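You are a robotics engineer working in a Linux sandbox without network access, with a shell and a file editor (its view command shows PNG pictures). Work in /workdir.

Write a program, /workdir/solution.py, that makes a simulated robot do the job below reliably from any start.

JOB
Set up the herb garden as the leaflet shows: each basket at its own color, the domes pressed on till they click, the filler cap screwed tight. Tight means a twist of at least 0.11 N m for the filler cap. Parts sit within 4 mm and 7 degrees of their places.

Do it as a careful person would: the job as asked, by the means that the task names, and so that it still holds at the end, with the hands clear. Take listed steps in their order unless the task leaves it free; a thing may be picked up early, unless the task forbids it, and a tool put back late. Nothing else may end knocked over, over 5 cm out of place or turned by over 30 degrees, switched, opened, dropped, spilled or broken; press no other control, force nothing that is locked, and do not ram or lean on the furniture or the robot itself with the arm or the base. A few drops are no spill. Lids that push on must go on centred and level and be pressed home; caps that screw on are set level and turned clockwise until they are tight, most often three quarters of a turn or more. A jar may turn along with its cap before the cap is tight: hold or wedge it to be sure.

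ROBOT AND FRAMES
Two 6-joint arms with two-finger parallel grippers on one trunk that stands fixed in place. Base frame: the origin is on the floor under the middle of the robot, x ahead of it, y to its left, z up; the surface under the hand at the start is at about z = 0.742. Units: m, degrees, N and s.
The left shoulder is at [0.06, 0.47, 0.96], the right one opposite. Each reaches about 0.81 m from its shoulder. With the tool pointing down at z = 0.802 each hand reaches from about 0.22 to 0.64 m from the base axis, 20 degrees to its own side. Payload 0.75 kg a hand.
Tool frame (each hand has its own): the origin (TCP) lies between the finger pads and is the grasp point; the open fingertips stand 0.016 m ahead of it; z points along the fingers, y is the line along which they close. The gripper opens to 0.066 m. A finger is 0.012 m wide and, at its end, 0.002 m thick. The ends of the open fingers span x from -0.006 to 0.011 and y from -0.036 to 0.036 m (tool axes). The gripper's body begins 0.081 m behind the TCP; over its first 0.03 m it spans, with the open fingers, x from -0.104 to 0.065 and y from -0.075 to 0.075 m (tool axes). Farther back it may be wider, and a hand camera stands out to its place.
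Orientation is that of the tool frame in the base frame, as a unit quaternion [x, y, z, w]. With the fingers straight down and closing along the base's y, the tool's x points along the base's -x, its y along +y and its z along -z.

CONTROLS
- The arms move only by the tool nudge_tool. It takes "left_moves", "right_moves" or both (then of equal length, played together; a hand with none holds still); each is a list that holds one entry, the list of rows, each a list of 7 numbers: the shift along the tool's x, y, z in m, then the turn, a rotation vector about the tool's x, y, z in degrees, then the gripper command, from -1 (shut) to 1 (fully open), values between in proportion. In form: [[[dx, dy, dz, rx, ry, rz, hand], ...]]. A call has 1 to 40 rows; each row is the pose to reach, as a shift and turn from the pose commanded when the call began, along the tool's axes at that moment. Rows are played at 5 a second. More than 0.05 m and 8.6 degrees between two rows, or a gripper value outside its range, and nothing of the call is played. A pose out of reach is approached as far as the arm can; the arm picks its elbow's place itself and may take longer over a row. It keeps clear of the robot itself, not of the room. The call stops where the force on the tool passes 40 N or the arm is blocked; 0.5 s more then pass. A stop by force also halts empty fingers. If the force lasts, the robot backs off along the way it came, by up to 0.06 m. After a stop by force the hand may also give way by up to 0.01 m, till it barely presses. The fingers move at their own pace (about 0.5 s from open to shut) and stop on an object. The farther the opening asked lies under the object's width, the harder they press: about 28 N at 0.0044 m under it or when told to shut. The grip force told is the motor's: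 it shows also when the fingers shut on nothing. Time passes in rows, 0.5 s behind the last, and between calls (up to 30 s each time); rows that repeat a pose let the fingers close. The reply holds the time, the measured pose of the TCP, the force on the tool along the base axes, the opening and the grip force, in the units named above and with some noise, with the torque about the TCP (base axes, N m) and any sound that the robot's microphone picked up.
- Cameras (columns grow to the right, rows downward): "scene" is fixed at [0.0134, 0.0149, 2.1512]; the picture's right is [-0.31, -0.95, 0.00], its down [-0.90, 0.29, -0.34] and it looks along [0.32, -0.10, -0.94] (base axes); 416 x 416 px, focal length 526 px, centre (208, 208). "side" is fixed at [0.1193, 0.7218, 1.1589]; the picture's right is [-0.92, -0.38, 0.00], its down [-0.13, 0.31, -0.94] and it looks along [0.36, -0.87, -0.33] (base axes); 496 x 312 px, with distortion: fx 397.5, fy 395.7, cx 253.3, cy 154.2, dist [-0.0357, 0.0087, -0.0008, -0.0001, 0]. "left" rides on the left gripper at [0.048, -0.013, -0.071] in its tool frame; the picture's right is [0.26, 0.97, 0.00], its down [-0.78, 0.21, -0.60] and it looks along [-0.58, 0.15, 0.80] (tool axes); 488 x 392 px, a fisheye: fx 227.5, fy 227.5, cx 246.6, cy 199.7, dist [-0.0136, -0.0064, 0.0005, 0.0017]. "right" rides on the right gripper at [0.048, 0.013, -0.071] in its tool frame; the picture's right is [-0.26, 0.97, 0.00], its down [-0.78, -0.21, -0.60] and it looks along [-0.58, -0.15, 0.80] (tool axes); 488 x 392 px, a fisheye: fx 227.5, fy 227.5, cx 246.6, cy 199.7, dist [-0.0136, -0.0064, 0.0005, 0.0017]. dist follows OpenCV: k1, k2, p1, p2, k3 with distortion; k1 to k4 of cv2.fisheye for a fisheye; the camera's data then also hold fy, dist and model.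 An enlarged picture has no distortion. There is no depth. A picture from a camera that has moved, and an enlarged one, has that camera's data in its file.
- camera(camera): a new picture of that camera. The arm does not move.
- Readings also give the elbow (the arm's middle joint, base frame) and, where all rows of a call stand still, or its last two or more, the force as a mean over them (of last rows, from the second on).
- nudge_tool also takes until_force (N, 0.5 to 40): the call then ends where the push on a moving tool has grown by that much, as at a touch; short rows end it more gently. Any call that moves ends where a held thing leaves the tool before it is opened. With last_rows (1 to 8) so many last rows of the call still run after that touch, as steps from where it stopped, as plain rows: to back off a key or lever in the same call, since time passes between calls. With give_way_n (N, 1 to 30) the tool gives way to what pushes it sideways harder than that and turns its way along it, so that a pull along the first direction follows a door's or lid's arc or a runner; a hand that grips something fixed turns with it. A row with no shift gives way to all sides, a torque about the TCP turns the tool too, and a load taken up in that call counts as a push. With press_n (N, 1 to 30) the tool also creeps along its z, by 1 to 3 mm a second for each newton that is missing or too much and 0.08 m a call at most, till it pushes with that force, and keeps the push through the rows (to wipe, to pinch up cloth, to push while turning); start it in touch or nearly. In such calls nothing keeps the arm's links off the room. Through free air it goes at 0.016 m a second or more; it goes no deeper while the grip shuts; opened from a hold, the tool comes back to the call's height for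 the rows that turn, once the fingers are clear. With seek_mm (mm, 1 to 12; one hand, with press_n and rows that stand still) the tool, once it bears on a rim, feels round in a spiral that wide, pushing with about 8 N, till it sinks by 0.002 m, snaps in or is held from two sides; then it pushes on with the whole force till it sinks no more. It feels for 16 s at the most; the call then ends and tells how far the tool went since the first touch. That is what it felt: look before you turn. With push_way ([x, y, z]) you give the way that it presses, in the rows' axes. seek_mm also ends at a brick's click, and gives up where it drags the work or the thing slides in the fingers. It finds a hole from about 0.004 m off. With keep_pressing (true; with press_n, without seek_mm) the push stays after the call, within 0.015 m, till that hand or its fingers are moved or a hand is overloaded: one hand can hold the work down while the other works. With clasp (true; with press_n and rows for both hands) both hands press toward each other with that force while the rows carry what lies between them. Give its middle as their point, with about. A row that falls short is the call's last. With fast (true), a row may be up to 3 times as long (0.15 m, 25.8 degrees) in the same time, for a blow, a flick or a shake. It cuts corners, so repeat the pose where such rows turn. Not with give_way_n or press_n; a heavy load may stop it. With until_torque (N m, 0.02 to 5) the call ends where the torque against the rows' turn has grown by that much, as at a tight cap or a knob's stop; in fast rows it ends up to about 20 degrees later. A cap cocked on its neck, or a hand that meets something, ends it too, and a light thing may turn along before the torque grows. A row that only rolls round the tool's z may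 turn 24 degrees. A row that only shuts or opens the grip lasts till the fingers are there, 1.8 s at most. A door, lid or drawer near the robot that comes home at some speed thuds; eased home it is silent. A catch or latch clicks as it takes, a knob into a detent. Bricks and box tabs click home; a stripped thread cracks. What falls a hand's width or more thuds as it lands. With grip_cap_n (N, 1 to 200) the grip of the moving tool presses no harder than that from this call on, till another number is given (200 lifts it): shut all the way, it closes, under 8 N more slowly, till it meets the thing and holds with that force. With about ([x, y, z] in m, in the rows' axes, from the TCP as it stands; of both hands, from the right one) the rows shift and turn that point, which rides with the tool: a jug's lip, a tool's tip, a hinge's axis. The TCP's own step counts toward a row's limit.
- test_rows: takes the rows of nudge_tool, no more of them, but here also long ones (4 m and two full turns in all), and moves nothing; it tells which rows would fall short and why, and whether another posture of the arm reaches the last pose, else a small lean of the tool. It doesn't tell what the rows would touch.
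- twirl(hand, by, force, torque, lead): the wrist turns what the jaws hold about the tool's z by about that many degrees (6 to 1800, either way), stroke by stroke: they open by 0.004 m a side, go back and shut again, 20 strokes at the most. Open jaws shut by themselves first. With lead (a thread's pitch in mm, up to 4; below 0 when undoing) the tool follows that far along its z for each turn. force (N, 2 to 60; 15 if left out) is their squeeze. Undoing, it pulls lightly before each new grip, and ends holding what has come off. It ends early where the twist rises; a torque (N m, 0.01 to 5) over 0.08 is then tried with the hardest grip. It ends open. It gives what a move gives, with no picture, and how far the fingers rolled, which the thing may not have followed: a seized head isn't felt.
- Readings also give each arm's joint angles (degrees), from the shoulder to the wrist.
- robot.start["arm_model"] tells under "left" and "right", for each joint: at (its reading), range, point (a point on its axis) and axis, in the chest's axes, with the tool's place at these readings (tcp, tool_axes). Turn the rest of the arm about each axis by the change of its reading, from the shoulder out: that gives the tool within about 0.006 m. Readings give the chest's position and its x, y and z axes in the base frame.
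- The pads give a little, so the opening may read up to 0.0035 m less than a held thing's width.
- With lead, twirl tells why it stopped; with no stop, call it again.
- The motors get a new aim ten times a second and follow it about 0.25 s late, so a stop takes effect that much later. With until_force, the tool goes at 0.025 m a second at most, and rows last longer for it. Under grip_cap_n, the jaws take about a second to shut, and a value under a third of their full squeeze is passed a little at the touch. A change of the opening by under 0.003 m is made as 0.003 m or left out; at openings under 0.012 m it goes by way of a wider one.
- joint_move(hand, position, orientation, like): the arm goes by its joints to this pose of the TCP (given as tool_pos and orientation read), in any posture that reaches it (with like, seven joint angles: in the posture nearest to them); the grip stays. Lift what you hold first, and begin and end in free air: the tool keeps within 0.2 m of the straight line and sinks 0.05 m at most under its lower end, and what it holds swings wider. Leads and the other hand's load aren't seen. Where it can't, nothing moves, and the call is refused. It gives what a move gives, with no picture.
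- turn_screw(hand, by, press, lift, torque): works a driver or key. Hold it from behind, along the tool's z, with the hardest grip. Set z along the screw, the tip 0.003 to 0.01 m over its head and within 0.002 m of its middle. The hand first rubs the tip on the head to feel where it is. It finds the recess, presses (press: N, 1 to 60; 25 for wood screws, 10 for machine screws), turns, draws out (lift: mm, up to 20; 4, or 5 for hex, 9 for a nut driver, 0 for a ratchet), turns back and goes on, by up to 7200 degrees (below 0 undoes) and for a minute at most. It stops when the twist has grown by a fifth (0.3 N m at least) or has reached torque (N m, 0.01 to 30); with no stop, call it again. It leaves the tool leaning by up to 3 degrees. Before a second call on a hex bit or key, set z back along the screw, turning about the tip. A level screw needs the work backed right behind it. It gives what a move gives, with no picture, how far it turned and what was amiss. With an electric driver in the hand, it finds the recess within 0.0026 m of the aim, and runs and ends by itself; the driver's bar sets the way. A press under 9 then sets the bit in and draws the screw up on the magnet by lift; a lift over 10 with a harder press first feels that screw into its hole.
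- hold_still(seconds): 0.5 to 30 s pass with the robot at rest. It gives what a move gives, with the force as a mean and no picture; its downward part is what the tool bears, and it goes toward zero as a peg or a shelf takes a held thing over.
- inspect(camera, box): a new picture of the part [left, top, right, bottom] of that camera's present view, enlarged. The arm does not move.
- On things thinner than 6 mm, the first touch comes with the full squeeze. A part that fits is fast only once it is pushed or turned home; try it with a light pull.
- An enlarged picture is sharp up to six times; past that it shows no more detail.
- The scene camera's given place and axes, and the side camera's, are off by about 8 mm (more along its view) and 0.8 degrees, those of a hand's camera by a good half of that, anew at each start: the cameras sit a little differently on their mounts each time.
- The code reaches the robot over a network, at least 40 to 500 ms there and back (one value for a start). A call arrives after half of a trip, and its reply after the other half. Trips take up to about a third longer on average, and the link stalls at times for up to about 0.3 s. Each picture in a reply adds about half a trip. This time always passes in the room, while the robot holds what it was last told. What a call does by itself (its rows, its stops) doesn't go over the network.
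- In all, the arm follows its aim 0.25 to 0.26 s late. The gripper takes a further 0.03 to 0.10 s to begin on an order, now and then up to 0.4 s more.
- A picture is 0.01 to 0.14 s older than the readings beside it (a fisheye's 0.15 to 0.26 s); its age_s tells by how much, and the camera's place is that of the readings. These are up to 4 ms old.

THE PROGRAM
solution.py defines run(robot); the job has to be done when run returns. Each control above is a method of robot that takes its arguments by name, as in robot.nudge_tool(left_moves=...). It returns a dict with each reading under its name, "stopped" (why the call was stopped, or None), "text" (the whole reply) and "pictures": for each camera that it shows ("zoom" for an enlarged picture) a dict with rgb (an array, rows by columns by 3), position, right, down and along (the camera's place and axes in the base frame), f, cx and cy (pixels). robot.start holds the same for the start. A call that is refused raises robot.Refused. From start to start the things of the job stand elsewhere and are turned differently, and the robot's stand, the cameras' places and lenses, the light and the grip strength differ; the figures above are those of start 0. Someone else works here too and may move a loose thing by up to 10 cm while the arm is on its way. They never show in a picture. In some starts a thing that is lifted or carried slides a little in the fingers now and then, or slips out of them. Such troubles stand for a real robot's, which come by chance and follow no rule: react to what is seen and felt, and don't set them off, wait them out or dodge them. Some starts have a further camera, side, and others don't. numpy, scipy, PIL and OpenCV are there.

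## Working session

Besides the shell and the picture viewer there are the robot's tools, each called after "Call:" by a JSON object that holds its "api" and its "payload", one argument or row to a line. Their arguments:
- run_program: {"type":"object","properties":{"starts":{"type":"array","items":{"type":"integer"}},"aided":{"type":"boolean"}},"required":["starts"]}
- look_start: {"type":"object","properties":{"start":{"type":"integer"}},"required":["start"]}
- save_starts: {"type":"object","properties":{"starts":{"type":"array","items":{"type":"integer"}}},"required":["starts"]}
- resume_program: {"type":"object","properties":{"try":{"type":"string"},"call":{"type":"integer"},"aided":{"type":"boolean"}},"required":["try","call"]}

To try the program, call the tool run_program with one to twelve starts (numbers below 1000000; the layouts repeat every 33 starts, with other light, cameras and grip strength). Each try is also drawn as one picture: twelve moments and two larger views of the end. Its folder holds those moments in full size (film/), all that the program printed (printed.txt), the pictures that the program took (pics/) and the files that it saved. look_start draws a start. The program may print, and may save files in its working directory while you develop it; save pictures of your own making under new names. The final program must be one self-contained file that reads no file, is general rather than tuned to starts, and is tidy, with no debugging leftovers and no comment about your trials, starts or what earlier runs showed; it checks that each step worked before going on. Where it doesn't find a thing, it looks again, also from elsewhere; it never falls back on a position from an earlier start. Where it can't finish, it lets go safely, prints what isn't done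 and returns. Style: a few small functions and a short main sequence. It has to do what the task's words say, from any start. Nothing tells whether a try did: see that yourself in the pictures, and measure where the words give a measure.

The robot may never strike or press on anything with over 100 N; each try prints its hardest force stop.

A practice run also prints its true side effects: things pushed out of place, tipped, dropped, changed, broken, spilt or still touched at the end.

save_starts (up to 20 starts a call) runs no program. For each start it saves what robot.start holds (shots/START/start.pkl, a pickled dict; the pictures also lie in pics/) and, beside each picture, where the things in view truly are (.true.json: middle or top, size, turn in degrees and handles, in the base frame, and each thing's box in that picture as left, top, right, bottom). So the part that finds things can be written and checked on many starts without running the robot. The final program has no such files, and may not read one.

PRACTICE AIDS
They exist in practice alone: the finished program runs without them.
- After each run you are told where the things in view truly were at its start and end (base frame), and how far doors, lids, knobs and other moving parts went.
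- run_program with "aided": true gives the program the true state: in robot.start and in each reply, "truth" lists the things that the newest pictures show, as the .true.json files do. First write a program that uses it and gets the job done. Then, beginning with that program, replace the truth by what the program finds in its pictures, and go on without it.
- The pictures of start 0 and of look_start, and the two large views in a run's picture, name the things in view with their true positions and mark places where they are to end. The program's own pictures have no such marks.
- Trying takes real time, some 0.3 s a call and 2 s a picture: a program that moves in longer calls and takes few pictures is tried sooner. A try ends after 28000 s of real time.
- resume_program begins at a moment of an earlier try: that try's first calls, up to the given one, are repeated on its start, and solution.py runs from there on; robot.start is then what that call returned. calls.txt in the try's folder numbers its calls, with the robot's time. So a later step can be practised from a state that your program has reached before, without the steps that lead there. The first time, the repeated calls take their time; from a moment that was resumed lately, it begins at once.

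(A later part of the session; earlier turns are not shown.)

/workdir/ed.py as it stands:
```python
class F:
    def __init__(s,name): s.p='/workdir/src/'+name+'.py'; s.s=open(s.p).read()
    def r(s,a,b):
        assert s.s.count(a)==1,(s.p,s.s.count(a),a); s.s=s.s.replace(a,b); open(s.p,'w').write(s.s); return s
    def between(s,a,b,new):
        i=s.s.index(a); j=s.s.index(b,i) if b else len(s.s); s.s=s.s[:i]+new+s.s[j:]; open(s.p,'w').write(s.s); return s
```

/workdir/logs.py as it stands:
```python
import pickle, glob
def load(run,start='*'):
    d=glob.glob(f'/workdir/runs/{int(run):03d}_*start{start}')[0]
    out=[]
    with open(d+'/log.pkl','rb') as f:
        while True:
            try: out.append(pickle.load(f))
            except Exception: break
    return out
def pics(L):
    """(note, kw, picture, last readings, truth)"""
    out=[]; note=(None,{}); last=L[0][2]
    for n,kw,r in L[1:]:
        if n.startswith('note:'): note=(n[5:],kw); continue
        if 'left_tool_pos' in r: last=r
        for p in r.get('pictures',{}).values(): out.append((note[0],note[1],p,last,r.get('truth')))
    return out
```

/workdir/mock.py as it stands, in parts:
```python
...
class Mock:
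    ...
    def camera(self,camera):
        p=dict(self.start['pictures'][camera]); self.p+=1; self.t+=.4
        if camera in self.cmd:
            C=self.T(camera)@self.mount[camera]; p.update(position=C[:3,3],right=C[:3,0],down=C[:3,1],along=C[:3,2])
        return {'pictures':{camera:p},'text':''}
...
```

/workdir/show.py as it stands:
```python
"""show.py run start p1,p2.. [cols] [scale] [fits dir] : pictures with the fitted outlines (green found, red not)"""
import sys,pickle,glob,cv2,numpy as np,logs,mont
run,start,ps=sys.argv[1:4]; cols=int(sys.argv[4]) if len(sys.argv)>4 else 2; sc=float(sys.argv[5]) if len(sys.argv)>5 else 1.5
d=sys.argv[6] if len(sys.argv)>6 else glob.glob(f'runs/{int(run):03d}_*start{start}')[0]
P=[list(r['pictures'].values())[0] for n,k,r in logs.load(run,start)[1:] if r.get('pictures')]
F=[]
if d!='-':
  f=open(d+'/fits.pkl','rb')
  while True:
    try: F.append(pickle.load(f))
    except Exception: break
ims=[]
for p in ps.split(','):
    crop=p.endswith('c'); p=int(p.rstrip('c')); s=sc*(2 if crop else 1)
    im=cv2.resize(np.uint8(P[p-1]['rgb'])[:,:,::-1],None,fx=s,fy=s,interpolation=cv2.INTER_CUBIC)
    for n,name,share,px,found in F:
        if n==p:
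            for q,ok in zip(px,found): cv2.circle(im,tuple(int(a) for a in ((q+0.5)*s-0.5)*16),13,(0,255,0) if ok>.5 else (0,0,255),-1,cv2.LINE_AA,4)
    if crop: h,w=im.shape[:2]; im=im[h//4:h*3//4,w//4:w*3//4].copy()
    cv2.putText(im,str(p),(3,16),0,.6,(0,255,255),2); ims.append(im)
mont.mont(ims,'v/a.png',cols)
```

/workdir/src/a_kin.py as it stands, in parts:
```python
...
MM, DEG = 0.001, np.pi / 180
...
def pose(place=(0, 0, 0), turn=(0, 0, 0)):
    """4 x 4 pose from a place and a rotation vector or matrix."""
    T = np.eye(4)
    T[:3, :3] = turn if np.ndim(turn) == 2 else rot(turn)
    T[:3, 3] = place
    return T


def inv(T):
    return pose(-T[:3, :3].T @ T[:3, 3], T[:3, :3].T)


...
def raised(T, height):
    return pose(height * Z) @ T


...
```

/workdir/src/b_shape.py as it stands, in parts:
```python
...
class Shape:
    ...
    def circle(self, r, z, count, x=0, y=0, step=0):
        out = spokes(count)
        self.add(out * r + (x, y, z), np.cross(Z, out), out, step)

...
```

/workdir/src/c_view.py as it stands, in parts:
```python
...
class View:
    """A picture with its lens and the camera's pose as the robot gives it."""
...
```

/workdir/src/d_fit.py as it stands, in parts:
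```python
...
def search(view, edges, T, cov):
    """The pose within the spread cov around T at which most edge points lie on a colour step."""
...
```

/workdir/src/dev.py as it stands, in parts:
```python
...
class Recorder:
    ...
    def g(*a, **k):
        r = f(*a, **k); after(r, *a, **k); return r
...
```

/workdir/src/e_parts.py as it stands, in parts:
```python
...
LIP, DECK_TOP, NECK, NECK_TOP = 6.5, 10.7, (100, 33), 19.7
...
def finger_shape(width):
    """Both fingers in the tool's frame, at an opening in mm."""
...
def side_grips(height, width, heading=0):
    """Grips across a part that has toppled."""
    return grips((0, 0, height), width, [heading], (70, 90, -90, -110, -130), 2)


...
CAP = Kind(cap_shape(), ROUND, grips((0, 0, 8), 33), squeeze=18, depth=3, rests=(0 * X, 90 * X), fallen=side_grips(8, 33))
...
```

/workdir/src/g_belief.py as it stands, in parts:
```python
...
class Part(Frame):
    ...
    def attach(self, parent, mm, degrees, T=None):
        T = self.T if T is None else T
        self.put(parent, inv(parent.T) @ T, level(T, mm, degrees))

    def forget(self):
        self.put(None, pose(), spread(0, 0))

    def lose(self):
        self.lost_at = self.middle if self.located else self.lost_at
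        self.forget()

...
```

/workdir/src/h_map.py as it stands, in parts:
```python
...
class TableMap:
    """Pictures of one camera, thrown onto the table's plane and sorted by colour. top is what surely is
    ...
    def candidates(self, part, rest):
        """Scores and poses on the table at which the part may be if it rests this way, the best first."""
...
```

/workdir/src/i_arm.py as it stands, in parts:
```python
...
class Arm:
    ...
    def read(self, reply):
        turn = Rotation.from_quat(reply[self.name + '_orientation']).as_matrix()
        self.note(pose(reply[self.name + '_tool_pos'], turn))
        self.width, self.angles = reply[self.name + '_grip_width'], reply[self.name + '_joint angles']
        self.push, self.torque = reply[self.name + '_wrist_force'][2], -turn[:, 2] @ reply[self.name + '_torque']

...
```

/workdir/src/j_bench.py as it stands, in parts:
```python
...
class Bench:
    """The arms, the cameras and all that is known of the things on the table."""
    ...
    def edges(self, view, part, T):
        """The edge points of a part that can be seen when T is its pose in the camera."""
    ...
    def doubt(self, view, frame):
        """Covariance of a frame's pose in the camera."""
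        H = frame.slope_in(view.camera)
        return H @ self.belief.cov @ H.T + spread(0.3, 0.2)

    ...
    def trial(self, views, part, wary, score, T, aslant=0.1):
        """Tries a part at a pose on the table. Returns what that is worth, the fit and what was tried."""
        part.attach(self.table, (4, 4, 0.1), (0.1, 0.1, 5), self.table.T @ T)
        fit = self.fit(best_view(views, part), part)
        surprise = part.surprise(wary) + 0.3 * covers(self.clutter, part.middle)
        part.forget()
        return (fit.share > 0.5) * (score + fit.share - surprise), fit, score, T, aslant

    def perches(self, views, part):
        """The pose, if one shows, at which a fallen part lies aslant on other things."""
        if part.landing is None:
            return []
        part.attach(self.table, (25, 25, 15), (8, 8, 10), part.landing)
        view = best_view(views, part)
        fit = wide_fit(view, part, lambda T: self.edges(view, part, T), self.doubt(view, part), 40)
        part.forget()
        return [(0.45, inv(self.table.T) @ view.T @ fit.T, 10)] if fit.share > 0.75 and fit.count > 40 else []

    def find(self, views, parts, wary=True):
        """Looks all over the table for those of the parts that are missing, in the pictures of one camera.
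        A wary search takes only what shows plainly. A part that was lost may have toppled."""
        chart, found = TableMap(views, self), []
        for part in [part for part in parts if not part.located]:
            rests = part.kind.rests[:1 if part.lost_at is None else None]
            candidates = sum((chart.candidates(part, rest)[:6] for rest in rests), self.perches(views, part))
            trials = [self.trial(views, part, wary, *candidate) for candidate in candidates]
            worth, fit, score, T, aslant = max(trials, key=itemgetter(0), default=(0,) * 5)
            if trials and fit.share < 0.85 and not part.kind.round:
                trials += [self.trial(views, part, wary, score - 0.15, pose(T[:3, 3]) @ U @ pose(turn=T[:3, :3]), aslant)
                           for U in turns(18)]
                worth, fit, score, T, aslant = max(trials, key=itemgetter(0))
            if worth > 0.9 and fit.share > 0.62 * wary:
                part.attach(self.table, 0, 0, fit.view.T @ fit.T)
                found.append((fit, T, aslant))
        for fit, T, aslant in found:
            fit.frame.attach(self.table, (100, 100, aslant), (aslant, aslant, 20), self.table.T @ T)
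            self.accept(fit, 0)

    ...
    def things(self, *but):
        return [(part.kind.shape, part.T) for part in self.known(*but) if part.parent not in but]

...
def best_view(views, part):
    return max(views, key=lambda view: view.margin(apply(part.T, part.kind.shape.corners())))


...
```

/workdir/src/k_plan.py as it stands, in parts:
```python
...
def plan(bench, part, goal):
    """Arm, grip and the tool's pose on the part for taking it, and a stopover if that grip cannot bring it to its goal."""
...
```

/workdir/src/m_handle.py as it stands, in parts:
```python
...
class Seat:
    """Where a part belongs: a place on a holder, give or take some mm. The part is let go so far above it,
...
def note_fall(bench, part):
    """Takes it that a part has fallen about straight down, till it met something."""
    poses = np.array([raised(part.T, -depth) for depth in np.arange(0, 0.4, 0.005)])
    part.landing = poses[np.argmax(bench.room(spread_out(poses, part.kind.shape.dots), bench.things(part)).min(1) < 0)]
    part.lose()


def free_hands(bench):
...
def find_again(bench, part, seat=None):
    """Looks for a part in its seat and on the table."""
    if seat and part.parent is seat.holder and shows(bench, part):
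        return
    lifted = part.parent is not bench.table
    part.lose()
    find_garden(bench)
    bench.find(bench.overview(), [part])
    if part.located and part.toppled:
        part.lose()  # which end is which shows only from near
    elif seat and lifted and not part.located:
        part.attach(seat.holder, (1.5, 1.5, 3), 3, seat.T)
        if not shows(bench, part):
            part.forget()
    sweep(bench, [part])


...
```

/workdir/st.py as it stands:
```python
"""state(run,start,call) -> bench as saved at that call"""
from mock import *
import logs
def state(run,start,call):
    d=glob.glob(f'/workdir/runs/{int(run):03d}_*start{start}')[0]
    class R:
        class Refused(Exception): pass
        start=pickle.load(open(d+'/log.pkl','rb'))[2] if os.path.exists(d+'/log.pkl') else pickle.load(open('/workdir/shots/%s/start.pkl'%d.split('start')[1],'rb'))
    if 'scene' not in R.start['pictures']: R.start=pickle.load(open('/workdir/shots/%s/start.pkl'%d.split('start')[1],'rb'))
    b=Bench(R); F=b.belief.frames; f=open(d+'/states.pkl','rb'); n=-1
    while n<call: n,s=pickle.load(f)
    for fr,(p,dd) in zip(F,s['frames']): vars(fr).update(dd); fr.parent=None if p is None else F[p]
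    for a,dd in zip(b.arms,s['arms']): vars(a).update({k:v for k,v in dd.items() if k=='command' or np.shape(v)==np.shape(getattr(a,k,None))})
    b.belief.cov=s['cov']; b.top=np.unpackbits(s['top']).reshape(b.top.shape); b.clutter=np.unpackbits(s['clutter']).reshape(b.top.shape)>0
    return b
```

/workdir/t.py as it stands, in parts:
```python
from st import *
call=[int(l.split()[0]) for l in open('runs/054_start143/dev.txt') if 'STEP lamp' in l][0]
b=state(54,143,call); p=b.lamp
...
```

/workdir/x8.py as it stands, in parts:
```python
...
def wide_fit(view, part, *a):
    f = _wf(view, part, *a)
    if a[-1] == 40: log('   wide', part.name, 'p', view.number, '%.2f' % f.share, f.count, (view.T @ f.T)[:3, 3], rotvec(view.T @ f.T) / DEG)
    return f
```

```bash
cd /workdir; cat src/h_map.py
```

```text
# ---------------------------------------------------------------- finding things by colour

# Red and blue against green, and brightness, as logarithms against the table's colour: means, then spreads.
COLOURS = {'table': (0, 0, -0.05, 0.025, 0.022, 0.35), 'white': (0.09, 0.085, 0.1, 0.028, 0.028, 0.35),
           'grey': (0.075, 0.12, -0.15, 0.045, 0.045, 0.28), 'clear': (-0.018, 0.068, 0.1, 0.025, 0.024, 0.25),
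           'dark': (-0.04, 0.16, -1.2, 0.11, 0.1, 0.35), 'brown': (0.41, -0.3, -1.2, 0.12, 0.2, 0.4),
           'green': (-1.2, -0.65, -0.6, 0.4, 0.22, 0.5), 'yellow': (0.28, -1.4, -0.2, 0.08, 0.4, 0.5),
           'blue': (-1.0, 0.45, -0.5, 0.35, 0.15, 0.5), 'purple': (0.87, 1.15, -1.5, 0.3, 0.35, 0.7),
           'orange': (0.76, -1.15, -0.6, 0.14, 0.35, 0.5), 'shade': (-0.07, -0.03, -0.8, 0.08, 0.06, 0.25)}
CELL, CORNER, CELLS = 2 * MM, np.array([0.1, -0.85]), np.array([500, 800])
BASE_PLATE = Shape(box(-200, 180, -620, 620, 773, 835), *(cone(102, 835, 102, 910, at=(60, y)) for y in (-470, 470)))
PARKED_ARM = Shape(*gripper_shape(66).solids, box(-50, 340, -45, 45, -245, -130))


def colours_of(rgb, table):
    """For each colour's name, the pixels that may have that colour."""
    light = np.log(rgb + 8) - np.log(table + 8)
    values = np.stack([light[..., 0] - light[..., 1], light[..., 2] - light[..., 1], light[..., 1]], -1)
    costs = np.array([(((values - c[:3]) / c[3:]) ** 2).sum(-1) for c in np.float32(list(COLOURS.values()))])
    return {name: (cost < costs.min(0) + 3) & (cost <= costs[0]) & (cost < 14) for name, cost in zip(COLOURS, costs)}


def covers(region, points):
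    cells = np.clip(np.int32((points[..., :2] - CORNER) / CELL), 0, CELLS - 1)
    return region[cells[..., 0], cells[..., 1]] > 0


def hull(region):
    """The convex outline round the large pieces of a region, filled."""
    region = cv2.morphologyEx(np.uint8(region), cv2.MORPH_OPEN, np.ones((7, 7)))
    pieces = cv2.findContours(region, cv2.RETR_EXTERNAL, cv2.CHAIN_APPROX_SIMPLE)[0]
    pieces = [piece for piece in pieces if cv2.contourArea(piece) >= 0.15 * max(map(cv2.contourArea, pieces))]
    return cv2.fillConvexPoly(0 * region, cv2.convexHull(np.vstack(pieces)), 1) if pieces else region


class TableMap:
    """Pictures of one camera, thrown onto the table's plane and sorted by colour. top is what surely is
    the table's top; ground takes in its shaded borders too."""

    def __init__(self, views, bench):
        self.bench, table, camera = bench, bench.table, views[0].camera
        self.eye = apply(inv(table.T), views[0].T[:3, 3])
        flat = CORNER + CELL * np.indices(CELLS).transpose(1, 2, 0)
        points = apply(table.T, np.dstack([flat, 0 * flat[..., 0]]))
        rgb, self.seen = np.zeros(points.shape, np.float32), np.zeros(CELLS, bool)
        for view in views:
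            pixels = view.pixels(points)
            shown = view.shows(pixels, 1)
            rgb[shown], self.seen = view.sample(pixels)[shown], self.seen | shown
        if camera.parent:
            local = apply(inv(camera.parent.T), points[self.seen])
            self.seen[self.seen] = ~camera.fingers.hides(local, camera.local[:3, 3], 1.5 * MM)
        self.seen &= ~self.shadows([(BASE_PLATE, pose())] + [(PARKED_ARM, arm.home) for arm in bench.arms if not camera.parent])
        rgb = cv2.GaussianBlur(rgb, (0, 0), 0.8)
        middle = self.seen & (np.abs(flat - (0.47, 0)) < (0.2, 0.45)).all(2) & ~self.shadows(bench.things())
        middle = middle if middle.sum() > 500 else self.seen
        top = middle & (rgb[..., 1] >= np.percentile(rgb[middle, 1], 30))
        for _ in range(2):
            self.colours = colours_of(rgb, np.median(rgb[top] / rgb[top, 1:2], 0) * np.median(rgb[top, 1]))
            top = self.colours['table'] & middle
        self.bare = self.seen & (self.colours['table'] | self.colours['shade'])
        self.top = hull(self.seen & self.colours['table'])
        self.ground = hull(self.top | self.bare & cv2.dilate(self.top, np.ones((51, 51))))

    def cells(self, points):
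        """Where points above the table appear in the map."""
        scale = self.eye[2] / np.maximum(self.eye[2] - points[..., 2:], 0.02)
        return (self.eye[:2] + scale * (points[..., :2] - self.eye[:2]) - CORNER) / CELL

    def shadow(self, shape, T, low=(0, 0), size=CELLS):
        mask = np.zeros(size, np.uint8)
        for solid in shape.solids:
            corners = (self.cells(apply(T, solid.corners)) - low)[:, ::-1]
            cv2.fillConvexPoly(mask, cv2.convexHull(np.int32(8 * corners)), 1, shift=3)
        return mask > 0

    def shadows(self, things):
        return np.any([self.shadow(shape, inv(self.bench.table.T) @ T) for shape, T in things], 0)

    def match(self, shape, T, marks, reach):
        """How well the part's shadow fits the marks near the pose T, and the pose where it fits best."""
        cells = self.cells(apply(T, shape.corners()))
        low, size = np.int32(cells.min(0)) - 4, np.int32(np.ptp(cells, axis=0)) + 10
        inside = np.float32(self.shadow(shape, T, low, size))
        ring = cv2.dilate(inside, np.ones((7, 7))) - inside
        window = cv2.warpAffine(marks, np.float32([[1, 0, reach - low[1]], [0, 1, reach - low[0]]]),
                                tuple(size[::-1] + 2 * reach))
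        scores = (cv2.matchTemplate(window, inside / inside.sum(), cv2.TM_CCORR)
                  - cv2.matchTemplate(np.maximum(window, 0), ring / ring.sum(), cv2.TM_CCORR))
        step = np.array(np.unravel_index(scores.argmax(), scores.shape)) - reach
        return scores.max(), pose(np.r_[step * CELL, 0]) @ T

    def candidates(self, part, rest):
        """Scores and poses on the table at which the part may be if it rests this way, the best first."""
        free = (self.seen & ~self.shadows(self.bench.things())) * cv2.dilate(self.ground, np.ones((15, 15)))
        free, own = cv2.erode(free, np.ones((3, 3))), self.colours[part.colour]
        marks = np.float32(free * np.select([own, self.bare], [1, -0.2 if part.colour == 'clear' else -0.7], -0.2))
        blobs = cv2.morphologyEx(free * own, cv2.MORPH_CLOSE, np.ones((3, 3)))
        _, _, stats, middles = cv2.connectedComponentsWithStats(cv2.morphologyEx(blobs, cv2.MORPH_OPEN, np.ones((3, 3))))
        shape, found = part.kind.shape, []
        area = self.shadow(shape, pose((0.45, 0, 0)) @ part.kind.rests[0]).sum()
        for stat, middle in zip(stats[1:], middles[1:]):
            if 0.25 * area < stat[4] < 10 * area:
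                reach = int(max(stat[2:4]) / 3 + 4)
                tries = [self.match(shape, self.centred(shape, T, middle[::-1]), marks, reach)
                         for T in part.kind.headings(rest, 48)]
                for i, (score, T) in enumerate(tries):
                    if score >= max(0.15, tries[i - 1][0], tries[(i + 1) % len(tries)][0]):
                        found.append(self.match(shape, T, marks, reach))
        return sorted([(score, T) for score, T in found if self.likely(part.kind, T)], key=lambda pair: -pair[0])

    def likely(self, kind, T):
        """All things stand on the table; the leaflet faces its reader, and the parts lie within reach."""
        middle = apply(T, kind.middle)
        near = any(np.linalg.norm(middle[:2] - arm.foot[:2, 3]) < 0.8 for arm in self.bench.arms)
        return covers(self.ground, middle) and (T[0, 1] > 0.5 if kind is LEAFLET else near)

    def centred(self, shape, T, cell):
        for _ in range(4):
            cells = self.cells(apply(T, shape.corners()))
            T = pose(np.r_[0.9 * CELL * (cell - (cells.max(0) + cells.min(0)) / 2), 0]) @ T
        return T
```

```bash
cd /workdir; cp -r src src_054; python3 - <<'E'
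from ed import F
f=F('j_bench')
f.between("    def perches(","    def find(",'''    def perch(self, views, part, T):
        """The pose near T, if one shows, at which a fallen part lies aslant on other things."""
        for mm, degrees in ((20, 14), (10, 7), (5, 3)):
            part.attach(self.table, mm, degrees, T)
            view = best_view(views, part)
            fit = wide_fit(view, part, lambda U: self.edges(view, part, U), self.doubt(view, part), 2 * mm)
            T = view.T @ fit.T
        part.forget()
        return [(0.45, inv(self.table.T) @ T, 10)] if fit.share > 0.8 and fit.count > 40 else []

''')
f.r('''            candidates = sum((chart.candidates(part, rest)[:6] for rest in rests), self.perches(views, part))
''','''            candidates = sum((chart.candidates(part, rest)[:6] for rest in rests), [])
            if part.landing is not None:
                for T in [part.landing] + [self.table.T @ raised(T, 0.02) for _, T in candidates[:2]]:
                    candidates += self.perch(views, part, T)
''')
f.r("fit.share > 0.62 * wary:","fit.share > wary * (0.62 if part.landing is None else 0.78):")
f=F('g_belief')
f.r('''        self.lost_at = self.middle if self.located else self.lost_at
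''','''        if self.located:
            self.lost_at, self.landing = self.middle, None if self.landing is None else self.T
''')
f=F('m_handle')
f.r('''.min(1) < 0)]
    part.lose()
''','''.min(1) < 0)]
    part.attach(bench.table, 0, 0, part.landing)
    part.lose()
''')
f.r('''    if part.located and part.toppled:
        part.lose()  # which end is which shows only from near
''','''    if part.located and (part.toppled or part.landing is not None):
        part.lose()  # just how it lies shows only from near
''')
E
cat > fall.py <<'E'
"""fall.py run start [name]: offline search after each drop"""
from st import *
import re, mock
run,start=sys.argv[1:3]; want=sys.argv[3] if len(sys.argv)>3 else ''
d=glob.glob(f'runs/{int(run):03d}_*start{start}')[0]; lines=open(d+'/dev.txt').readlines()
calls=logs.load(run,start)[1:]
P=[None]+[(i+1,n,kw,list(r['pictures'].values())[0]) for i,(n,kw,r) in enumerate(calls) if r.get('pictures')]
_acc=Bench.accept; last={}
def acc(b,f,*a): last['f']=f; return _acc(b,f,*a)
Bench.accept=acc
def show(tag,p,t):
    print('  ',tag,*( (p.middle*1000,'z',p.T[:3,2],'yaw %.0f'%(np.arctan2(p.T[1,0],p.T[0,0])/DEG),'%.2f m %.2f'%(last['f'].share,last['f'].merit),last['f'].count,'sz %.1f'%(np.sqrt(p.belief.cov[p.slot,p.slot].diagonal()[3:].min())/DEG)) if p.located else ['-']),'%.0fs'%(time.time()-t))
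for l in lines:
    w=l.split()
    if w[3]=='STEP': step=int(w[0]); name=' '.join(w[4:])
    if w[3]=='LANDING' and want in name:
        tw=np.array(re.search(r'\[(.*?)\]',l).group(1).split(),float); b=state(run,start,step)
        p=[x for x in b.parts if x.name==name][0]; land=pose(tw[:3]*MM,tw[3:]*DEG); k=int(w[2][1:])+1
        def reset(T): p.landing=T; p.attach(b.table,0,0,T); p.lose()
        print(start,name,w[0],tw[:3]); reset(land)
        while P[k][2]['camera']!='scene': k+=1
        k+=2; whole=View(P[k][3],b.scene); k+=1; vs=[]
        while P[k][1]=='inspect': vs.append(View(P[k][3],b.scene,whole)); k+=1
        t=time.time(); b.find(vs,[p]); show('scene',p,t); land=p.T if p.located else land
        for j in [int(a) for a in sys.argv[4:]] or range(k,k+1):
            if P[j][2]['camera']=='scene': break
            reset(land); r=[r for n,kw,r in calls[:P[j][0]] if 'left_tool_pos' in r][-1]
            for a in b.arms: a.read(r); a.camera.fingers=finger_shape(round(a.width/MM))
            a=b.arms[P[j][2]['camera']=='right']; t=time.time(); b.find([View(P[j][3],a.camera)],[p]); show('p%d'%j,p,t)
E
(python3 fall.py 54 89 deck 84 85 86 87 88; python3 fall.py 54 95 deck 58 70 81 82) > a.txt 2>&1 & python3 fall.py 54 99 pump 34 37 38 50; wait; cat a.txt
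```

```text
99 pump 48 [ 359.82 -230.11  748.34]
   scene [ 393.1  -230.87  761.24] z [ 0.66 -0.75  0.  ] yaw 41 0.95 m 0.89 72 sz 0.1 4s
   p34 - 1s
   p37 - 4s
   p38 [ 393.82 -230.23  761.29] z [ 0.68 -0.73  0.  ] yaw 43 0.87 m 0.98 48 sz 0.1 3s
   p50 - 1s
89 deck 141 [320.42  75.63 793.56]
   scene [322.1   77.09 780.76] z [-0.68  0.02  0.73] yaw -91 0.86 m 2.01 246 sz 1.1 5s
   p84 - 2s
   p85 - 5s
   p86 [319.23  77.95 779.24] z [-0.66 -0.03  0.75] yaw -90 0.89 m 1.47 67 sz 0.2 1s
   p87 [322.98  78.01 775.62] z [-0.69  0.02  0.73] yaw -91 0.80 m 2.01 290 sz 0.2 6s
   p88 [323.65  78.02 775.88] z [-0.68  0.01  0.73] yaw -91 0.85 m 2.00 319 sz 0.3 5s
95 deck 109 [399.98 201.23 812.54]
   scene [375.42 218.18 801.47] z [-0.36  0.25  0.9 ] yaw -109 0.89 m 2.05 332 sz 0.5 5s
   p58 [375.23 217.9  803.06] z [-0.37  0.26  0.89] yaw -109 0.92 m 1.96 143 sz 0.2 6s
   p70 [381.72 214.05 803.61] z [-0.39  0.26  0.89] yaw -108 0.85 m 2.10 231 sz 0.2 6s
   p81 - 7s
   p82 - 6s
```

```bash
cd /workdir; sed -i 's/k=int(w\[2\]\[1:\])+1$/k=int(os.environ.get("K",w[2][1:]))+1/' fall.py; K=70 python3 fall.py 54 95 deck 81 82; python3 shw.py 3 1 54:99:34r,50r 54:112:34r 54:127:38r 54:89:47r 54:132:121r
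```

```text
95 deck 109 [399.98 201.23 812.54]
   scene [403.87 222.28 793.08] z [-0.41  0.55  0.73] yaw -143 0.80 m 1.92 321 sz 0.9 5s
   p81 [404.08 221.8  792.76] z [-0.4   0.54  0.74] yaw -143 0.86 m 2.18 236 sz 0.2 6s
   p82 - 6s
```

View /workdir/v/a.png

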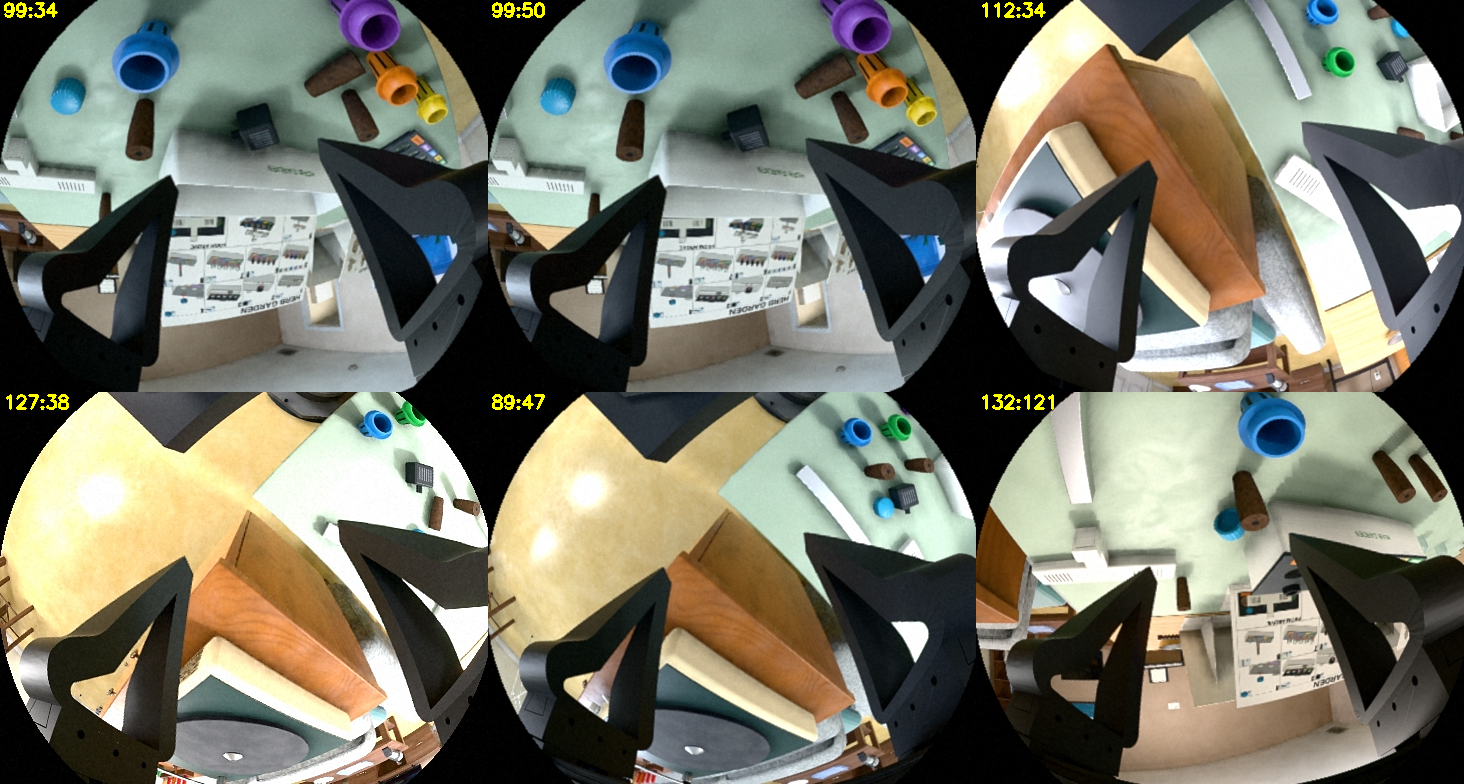

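```bash
cd /workdir; python3 - <<'E'
from ed import F
f=F('l_look')
f.r("[(point, 0, 20, 0.08), (point, 0, 35, 0.16)])","[(point, 0, tilt, 0.1) for tilt in (-20, 10, 35)])")
f=F('j_bench')
f.r("else 0.78)","else 0.75)")
f.r("return (fit.share > 0.5) * (score + fit.share - surprise), fit, score, T, aslant","return (fit.share > 0.5) * (score + fit.share - surprise), fit, score, T, aslant")
f.r("            worth, fit, score, T, aslant = max(trials, key=itemgetter(0), default=(0,) * 5)","            worth, fit, score, T, aslant = max(trials, key=rank, default=(0,) * 5)")
f.r("max(trials, key=itemgetter(0))\n            if worth","max(trials, key=rank)\n            if worth")
f.r('''        chart, found = TableMap(views, self), []
''','''        def rank(trial):
            return trial[0] + (trial[0] > 0.9 and part.lost_at is not None) * max(trial[1].merit + 1, 0)
        chart, found = TableMap(views, self), []
''')
f=F('e_parts')
f.r("    s.circle(16.2, 15.3, 32)\n","    s.circle(16.2, 15.3, 32)\n    s.circle(12.6, -0.1, 32, step=1)\n")
f.r("rests=(0 * X, 90 * X), fallen=side_grips(8, 33))","rests=(0 * X, 90 * X, 180 * X),\n           fallen=side_grips(8, 33))")
E
(for s in 107 143 132; do python3 fall.py 54 $s cap; done; python3 fall.py 54 132 cap 122; for s in 107 143 132 95; do python3 fall.py 54 $s pump; done) > a.txt 2>&1 & for s in 127 99 112; do python3 fall.py 54 $s cap; done; python3 fall.py 54 112 pump 35;  python3 fall.py 54 127 pump 39; python3 fall.py 54 89 pump 48; wait; cat a.txt
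```

```text
127 filler cap 187 [ 489.61 -316.73  730.67]
   scene [ 485.46 -332.28  742.76] z [-0.  0.  1.] yaw -0 0.95 m 1.00 65 sz 0.0 3s
   p100 [ 484.42 -332.62  742.75] z [-0.  0.  1.] yaw -0 0.93 m 1.12 47 sz 0.0 3s
99 filler cap 379 [ 443.2  -368.12  743.73]
   scene [ 444.57 -357.27  755.59] z [-0. -0.  1.] yaw -0 0.94 m 0.94 64 sz 0.0 3s
   p231 [ 444.89 -357.01  755.57] z [-0. -0.  1.] yaw -0 0.99 m 1.18 60 sz 0.0 4s
112 filler cap 178 [ 475.07 -253.16  803.62]
   scene - 1s
   p95 [ 473.9  -254.42  821.48] z [-0.   -0.01  1.  ] yaw -98 0.96 m 1.18 61 sz 0.0 1s
112 pump 48 [ 393.58 -288.51  797.84]
   scene [ 375.29 -323.22  750.02] z [1.  0.1 0. ] yaw 96 0.84 m 0.88 101 sz 0.1 5s
   p35 [ 375.5  -322.28  749.99] z [0.99 0.11 0.  ] yaw 96 0.94 m 1.23 83 sz 0.1 5s
127 pump 49 [ 414.82 -299.19  788.03]
   scene [ 393.51 -345.87  748.53] z [ 0.8 -0.6  0. ] yaw 53 1.00 m 0.99 91 sz 0.1 5s
   p39 [ 393.03 -346.03  748.73] z [ 0.8  -0.6   0.01] yaw 53 0.93 m 1.55 73 sz 0.4 2s
89 pump 64 [ 520.64 -258.85  727.82]
   scene [ 415.67 -347.86  744.72] z [ 0.98 -0.2   0.  ] yaw 79 0.97 m 1.09 89 sz 0.1 4s
   p48 [ 414.32 -347.39  744.77] z [ 0.98 -0.21  0.  ] yaw 78 0.93 m 1.27 84 sz 0.1 4s
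89 pump 90 [ 392.07 -342.2   753.15]
   scene [ 412.89 -347.41  744.72] z [ 0.99 -0.14  0.  ] yaw 82 0.98 m 1.08 87 sz 0.1 4s
   p48 [ 414.32 -347.39  744.77] z [ 0.98 -0.21  0.  ] yaw 78 0.93 m 1.27 84 sz 0.1 4s
107 filler cap 195 [392.2  -51.24 794.29]
   scene [392.61 -19.8  755.92] z [ 0.  0. -1.] yaw 60 0.96 m 1.23 98 sz 0.0 3s
   p106 [392.85 -19.55 755.93] z [ 0.  0. -1.] yaw 60 1.00 m 1.39 96 sz 0.0 4s
143 filler cap 159 [388.69 -50.   730.59]
   scene [501.14 -79.28 740.45] z [-0.  0. -1.] yaw 15 0.98 m 1.15 83 sz 0.0 3s
   p88 [499.84 -79.68 740.44] z [-0.  0. -1.] yaw 8 0.98 m 1.36 97 sz 0.0 4s
132 filler cap 222 [ 508.85 -280.7   824.67]
   scene [ 445.93 -349.57  761.68] z [ 0.89  0.45 -0.  ] yaw 117 0.89 m 0.76 78 sz 0.0 3s
   p121 [ 445.17 -349.76  761.67] z [-0.86 -0.5   0.  ] yaw -60 1.00 m 0.97 44 sz 0.0 4s
132 filler cap 222 [ 508.85 -280.7   824.67]
   scene [ 445.93 -349.57  761.68] z [ 0.89  0.45 -0.  ] yaw 117 0.89 m 0.76 78 sz 0.0 3s
   p122 [ 444.01 -350.48  761.7 ] z [-0.88 -0.48  0.  ] yaw -61 0.87 m 1.13 63 sz 0.0 4s
107 pump 48 [ 304.88 -404.47  743.05]
   scene [ 303.83 -412.98  770.02] z [ 0. -0.  1.] yaw -138 0.96 m 1.12 94 sz 0.1 4s
   p34 [ 304.04 -412.82  769.65] z [-0.01  0.01  1.  ] yaw -139 0.86 m 1.42 74 sz 0.5 2s
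143 pump 48 [347.93 -64.47 728.17]
   scene [347.24 -63.9  753.98] z [ 0. -0.  1.] yaw 133 0.82 m 1.13 94 sz 0.1 4s
   p34 [347.46 -62.56 753.95] z [ 0. -0.  1.] yaw -48 0.97 m 1.49 60 sz 0.1 4s
132 pump 47 [ 356.29 -232.53  746.23]
   scene [ 366.1  -216.36  768.07] z [ 0. -0.  1.] yaw -71 0.82 m 1.02 74 sz 0.1 4s
   p32 [ 365.77 -216.13  768.07] z [ 0. -0.  1.] yaw 109 0.82 m 1.33 75 sz 0.1 4s
95 pump 47 [ 389.04 -256.67  743.87]
   scene [ 394.75 -279.9   769.22] z [ 0. -0.  1.] yaw -165 0.85 m 1.02 92 sz 0.1 4s
   p32 [ 395.18 -279.84  769.21] z [ 0. -0.  1.] yaw -164 0.91 m 1.42 87 sz 0.1 5s
```

```bash
cd /workdir; python3 - <<'E'
s=open('fall.py').read()
s=s.replace("def show(","""_tr=Bench.trial
def tr(b,*a):
    r=_tr(b,*a); f=r[1]
    if os.environ.get('V') and r[0]>0.7: print('      trial w %.2f sc %.2f sh %.2f m %.2f'%(r[0],r[2],f.share,f.merit),f.count,(f.view.T@f.T)[:3,2],(f.view.T@f.T)[:3,3]*1000)
    return r
Bench.trial=tr
def show(""")
open('fall.py','w').write(s)
E
V=1 python3 fall.py 54 132 cap 122; sed -n 1,146p src/b_shape.py
```

```text
132 filler cap 222 [ 508.85 -280.7   824.67]
      trial w 0.91 sc 0.46 sh 0.67 m 0.42 64 [ 0. -0.  1.] [ 442.78 -357.12  745.18]
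      trial w 1.41 sc 0.83 sh 0.89 m 0.76 78 [ 0.89  0.45 -0.  ] [ 438.38 -353.46  761.66]
      trial w 1.25 sc 0.82 sh 0.74 m 0.65 56 [-0.88 -0.48  0.  ] [ 452.88 -345.25  761.69]
      trial w 0.80 sc 0.45 sh 0.66 m 0.52 81 [ 0.87  0.49 -0.05] [ 439.75 -356.29  756.26]
   scene [ 445.93 -349.57  761.68] z [ 0.89  0.45 -0.  ] yaw 117 0.89 m 0.76 78 sz 0.0 3s
      trial w 1.14 sc 0.71 sh 0.53 m 0.30 61 [ 0. -0.  1.] [ 443.56 -347.74  745.25]
      trial w 1.59 sc 0.92 sh 0.87 m 1.13 63 [-0.88 -0.48  0.  ] [ 451.43 -346.39  761.7 ]
      trial w 1.46 sc 0.92 sh 0.74 m 1.18 96 [ 0.88  0.47 -0.  ] [ 437.95 -353.68  761.74]
      trial w 1.19 sc 0.45 sh 0.93 m 1.18 63 [-0.88 -0.48  0.03] [ 451.39 -346.38  761.38]
   p122 [ 444.01 -350.48  761.7 ] z [-0.88 -0.48  0.  ] yaw -61 0.87 m 1.13 63 sz 0.0 4s


# ---------------------------------------------------------------- shapes

class Solid:
    """Convex body, given by its corners in mm."""

    def __init__(self, corners):
        self.corners = np.asarray(corners, float) * MM
        self.planes = np.unique(ConvexHull(self.corners).equations.round(6), axis=0)
        self.middle = (self.corners.max(0) + self.corners.min(0)) / 2
        self.radius = np.linalg.norm(self.corners - self.middle, axis=1).max()

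    def distance(self, points):
        return (points @ self.planes[:, :3].T + self.planes[:, 3]).max(-1)

    def hides(self, points, eye, margin):
        """Which points cannot be seen from the eye, with the body grown by the margin."""
        sight = self.middle - eye
        if sight @ sight - (unit(points - eye) @ sight).max(initial=0) ** 2 > (self.radius + margin) ** 2:
            return False
        start = points @ self.planes[:, :3].T + self.planes[:, 3] - margin
        rate = (eye - points) @ self.planes[:, :3].T
        meet = -start / np.where(np.abs(rate) < 1e-12, 1e-12, rate)
        enter = np.where(rate < 0, meet, 0).max(1)
        leave = np.where(rate >= 0, meet, 1).min(1)
        return np.maximum(enter, 0) < np.minimum(leave, 1)


def box(x0, x1, y0, y1, z0, z1):
    return Solid([(x, y, z) for x in (x0, x1) for y in (y0, y1) for z in (z0, z1)])


def cone(*profile, at=(0, 0)):
    """A round body, from its radii and their heights in turn."""
    return Solid([(at[0] + r * np.cos(a), at[1] + r * np.sin(a), z)
                  for r, z in zip(profile[::2], profile[1::2]) for a in np.arange(16) * np.pi / 8])


def spokes(count):
    a = (np.arange(count) + 0.5) * 2 * np.pi / count
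    return np.column_stack([np.cos(a), np.sin(a), 0 * a])


class Shape:
    """A part's bodies and the edges that it shows in a picture; sizes are given in mm.

    Each edge point has a tangent and an outward direction. Its step tells whether the picture
    gets darker (-1) or brighter (+1) outward, or 0 where that depends on the background; it is doubled
    for an edge that shows only in some lights.
    """

    def __init__(self, *solids):
        self.solids, self.sides, self.shoulders = list(solids), [], []
        self.edges = np.zeros((0, 10))

    def add(self, points, tangents, outward, step):
        columns = [np.broadcast_to(c, (len(points), 3)) for c in (points * MM, tangents, outward)]
        self.edges = np.vstack([self.edges, np.column_stack(columns + [np.full(len(points), step)])])

    def line(self, a, b, count, outward=Z, step=0):
        a, b = np.array(a, float), np.array(b, float)
        self.add(a + (np.arange(count)[:, None] + 0.5) / count * (b - a), unit(b - a), outward, step)

    def frame(self, x0, x1, y0, y1, z, counts, step=0, gap=0):
        self.line((x0 + gap, y0, z), (x1 - gap, y0, z), counts[0], -Y, step)
        self.line((x0 + gap, y1, z), (x1 - gap, y1, z), counts[0], Y, step)
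        self.line((x0, y0 + gap, z), (x0, y1 - gap, z), counts[1], -X, step)
        self.line((x1, y0 + gap, z), (x1, y1 - gap, z), counts[1], X, step)

    def circle(self, r, z, count, x=0, y=0, step=0):
        out = spokes(count)
        self.add(out * r + (x, y, z), np.cross(Z, out), out, step)

    def side(self, a, ra, b, rb, count):
        """Outline of a round or tapered rod from a to b."""
        self.sides.append((np.array(a) * MM, ra * MM, np.array(b) * MM, rb * MM, count))

    def shoulder(self, radius, z, rounding, count):
        """Outline of the rounded upper edge of a round body."""
        self.shoulders.append((radius * MM, z * MM, rounding * MM, count))

    def block(self, x0, x1, y0, y1, z0, z1, r, counts):
        """A box whose edges are rounded by r; its outline is that of twelve rods."""
        low, high = np.array([x0, y0, z0]) + r, np.array([x1, y1, z1]) - r
        inner = [np.where(np.array(c), high, low) for c in np.ndindex(2, 2, 2)]
        self.solids.append(Solid([c + s * r * axis for c in inner for axis in np.eye(3) for s in (-1, 1)]))
        for a in inner:
            for axis in range(3):
                if a[axis] == low[axis] and counts[axis]:
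                    self.side(a, r, np.where(np.arange(3) == axis, high, a), r, counts[axis])

    def corners(self):
        return np.vstack([solid.corners for solid in self.solids])

    @cached_property
    def dots(self):
        """Points along all edges of the bodies, to test for room."""
        dots = []
        for solid in self.solids:
            hull = ConvexHull(solid.corners)
            for face, k in np.ndindex(hull.neighbors.shape):
                other = hull.neighbors[face, k]
                if other > face and hull.equations[face, :3] @ hull.equations[other, :3] < 0.9:
                    a, b = solid.corners[np.delete(hull.simplices[face], k)]
                    dots += list(np.linspace(a, b, int(np.linalg.norm(a - b) / 0.006) + 2))
        return np.unique(np.round(dots, 4), axis=0)

    def distance(self, points):
        corners = self.corners()
        gaps = np.maximum(corners.min(0) - points, points - corners.max(0)).max(-1)
        near = gaps < 0.03
        gaps[near] = np.min([solid.distance(points[near]) for solid in self.solids], 0)
        return gaps

    def seen_from(self, eye):
        """Rows of point, tangent, outward direction and step, for an eye in the part's frame."""
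        rows = [self.edges]
        for a, ra, b, rb, count in self.sides:
            length = np.linalg.norm(b - a)
            axis = (b - a) / length
            height = (eye - a) @ axis
            toward = eye - a - height * axis
            cos = np.clip((ra + (rb - ra) * height / length) / max(np.linalg.norm(toward), 1e-9), -1, 1)
            toward = unit(toward)
            across = np.sqrt(1 - cos * cos) * cross(axis, toward)
            share = (np.arange(count)[:, None] + 0.5) / count
            for out in (cos * toward + across, cos * toward - across):
                p, q = a + ra * out, b + rb * out
                row = np.zeros((count, 10))
                row[:, :3], row[:, 3:6], row[:, 6:9] = p + share * (q - p), unit(q - p), out
                rows.append(row)
        for radius, z, rounding, count in self.shoulders:
            out = spokes(count)
            ahead, up = out @ eye - radius, eye[2] - z
            rise = np.arctan2(up, ahead) - np.arccos(np.minimum(rounding / np.hypot(up, ahead), 1))
            normals = np.cos(rise)[:, None] * out + np.sin(rise)[:, None] * Z
            row = np.column_stack([radius * out + z * Z + rounding * normals, np.cross(Z, out), normals, 0 * rise])
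            rows.append(row[(rise > 0) & (rise < np.pi / 2)])
        return np.vstack(rows)

    def hides(self, points, eye, margin):
        hidden = np.zeros(len(points), bool)
        for solid in self.solids:
            hidden |= solid.hides(points, eye, margin)
        return hidden
```

```bash
cd /workdir; cat > t.py <<'E'
from st import *
for s,xy in ((107,(.3926,-.02)),(143,(.5,-.079))):
    call=[int(l.split()[0]) for l in open(f'runs/054_start{s}/dev.txt') if 'STEP filler' in l][0]
    b=state(54,s,call); p=b.cap; seat=Seat(b.deck, (*NECK, NECK_TOP - 3))
    p.attach(b.table,1,1,b.table.T@pose((*xy,0))@CAP.rests[2])
    for k in range(5):
        t=time.time()
        try: arm,g,hold,stop=plan(b,p,seat.T)
        except Trouble as e: print(e); break
        print(s,p.middle,p.T[:3,2],arm.name,'tool z in part',g.T[:3,2],(p.T@hold)[:3,2],None if stop is None else stop[:3,2],'%.0fs'%(time.time()-t))
        if stop is None: break
        p.attach(b.table,1,1,stop)
E
python3 t.py; cat src/n_finish.py; grep -h "cap" runs/046*/printed.txt | cut -c1-90
```

```text
107 [ 0.39 -0.02  0.76] [ 0.  0. -1.] right tool z in part [-0.77  0.    0.64] [ 0.2   0.74 -0.64] [0. 1. 0.] 8s
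107 [0.29 0.18 0.76] [0. 1. 0.] left tool z in part [ 0.77  0.   -0.64] [ 0.   -0.64 -0.77] None 4s
143 [ 0.5  -0.08  0.74] [-0.  0. -1.] right tool z in part [-0.77  0.    0.64] [ 0.74  0.2  -0.64] [-0.92  0.38  0.  ] 8s
143 [ 0.38 -0.07  0.75] [-0.92  0.38  0.  ] left tool z in part [ 0.77  0.   -0.64] [ 0.59 -0.25 -0.77] None 4s


# ---------------------------------------------------------------- screwing and pressing

PITCH, TIGHT, JOINT_DRAG = 3 * MM, 0.11, 0.075
PRODS = grips((0, 0, 33), 0, tilts=range(-30, 51, 10))


def best_stroke(bench, cap):
    """The arm and the holds on the cap, in clockwise order, of the longest easy stroke."""
    tools, costs = options(bench, cap, cap.T, 0.02)
    best = (0, None, None)
    for a, g, first in np.ndindex(costs.shape):
        order = (first - np.arange(15)) % len(ROUND)
        smooth = np.abs(np.diff(bench.arms[a].aim(tools[g, order]), axis=0)).max(1) < 35 * DEG
        count = np.cumprod((costs[a, g, order] < costs.min() + 5) & np.r_[True, smooth]).sum()
        count -= 1 - count % 2
        if count > 1:
            merit = (count - 1) / (3 + costs[a, g, order[:count]].mean())
            best = max(best, (merit, bench.arms[a], inv(cap.T) @ tools[g, order[:count]]), key=itemgetter(0))
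    if not best[0]:
        raise Trouble('no arm can turn it')
    return best[1:]


def stroke(arm, cap, holds, squeeze):
    """Grips the cap, turns it piece by piece while bearing down, and goes back with open fingers. The stroke ends
    where two pieces running meet the twist of a tight cap; returns for each piece whether it did."""
    arm.grip(0, squeeze)
    firm = []
    for k in range(2, len(holds), 2):
        arm.follow(arm.aim(raised(cap.T @ holds[k - 1:k + 1], -k * PITCH / len(ROUND))), 0.7, push=4)
        firm.append(arm.torque > JOINT_DRAG - TIGHT * arm.tool.T[2, 2])
        if sum(firm[-2:]) == 2:
            break
    arm.grip(arm.width + 2 * SPARE)
    arm.follow(arm.aim(cap.T @ holds[k::-1]), 1, push=0)
    return firm


def screw(bench, cap, seat):
    """Turns the cap, stroke by stroke, till it is down on the deck and withstands the twist."""
    arm, holds = best_stroke(bench, cap)
    reach_for(bench, arm, cap, holds[0], cap.kind.grips[0].width)
    firm = []
    while len(firm) < 2 * len(ROUND):
        firm += stroke(arm, cap, holds, cap.kind.squeeze if len(firm) < 1.2 * len(ROUND) else 28)
        bench.tank.slide(1.5, 0.7)
        cap.loosen(spread((0.3, 0.3, 1), 0.5))
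        if cap not in look(bench, arm, *garden(bench)) or not seat.holds(cap):
            raise Trouble('it does not show on the neck')
        if sum(firm[-2:]) == 2 and cap.local[2, 3] < (DECK_TOP + 2) * MM:
            return arm.rise(0.04)
        arm.line(cap.T @ holds[0], push=0)
    raise Trouble('it does not get tight')


def press(bench, dome, seat):
    """Presses on the dome's top with the shut fingers, harder and harder till it clicks."""
    if bench.link.clicks:
        return
    tools, costs = options(bench, dome, seat.T, 0.02, PRODS)
    a, g, k = cheapest(costs)
    arm, hold = bench.arms[a], inv(dome.T) @ tools[g, k]
    tips = apply(hold, gripper_dots(0))
    hold[:3, 3] += 32 * MM * Z - tips[tips[:, 2] < tips[:, 2].min() + 0.5 * MM].mean(0)
    dome.tried.append(PRODS[g])
    call_up(bench, arm)
    travel(bench, arm, arm.above(dome.T @ hold, 0.02))
    if dome not in look(bench, arm, *garden(bench)):
        raise Trouble('it does not show on the basket')
    arm.opening, push = 3 * MM, 6
    arm.line(raised(dome.T @ hold, 5 * MM))
    arm.line(dome.T @ hold, push=3)
    arm.line(pose((seat.T - dome.T)[:3, 3]) @ dome.T @ hold, push=push)
    while not bench.link.clicks and arm.push < 31 and push < 50:
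        push += min(9, 34 - arm.push)
        arm.line(arm.tool.T, push=push)
    arm.rise(0.02)
    arm.opening = OPEN
    arm.rise(0.02)
    dome.loosen(spread((0.5, 0.5, 2), 2))
    look(bench, arm, *garden(bench))
    if not bench.link.clicks:
        raise Trouble('it did not click')
filler cap: laid down
filler cap: it does not go in
filler cap: it does not go in
filler cap: it does not go in
filler cap: it does not go in
filler cap: it does not go in
filler cap: it does not go in
filler cap: it is not between the fingers
filler cap: it does not go in
filler cap: it does not go in
filler cap: it does not go in
Stopped the filler cap could not be fitted
filler cap: laid down
filler cap: laid down
filler cap: laid down
filler cap: laid down
filler cap: stopped in row 7 (right hand): the held thing left the tool; the commanded pos
```

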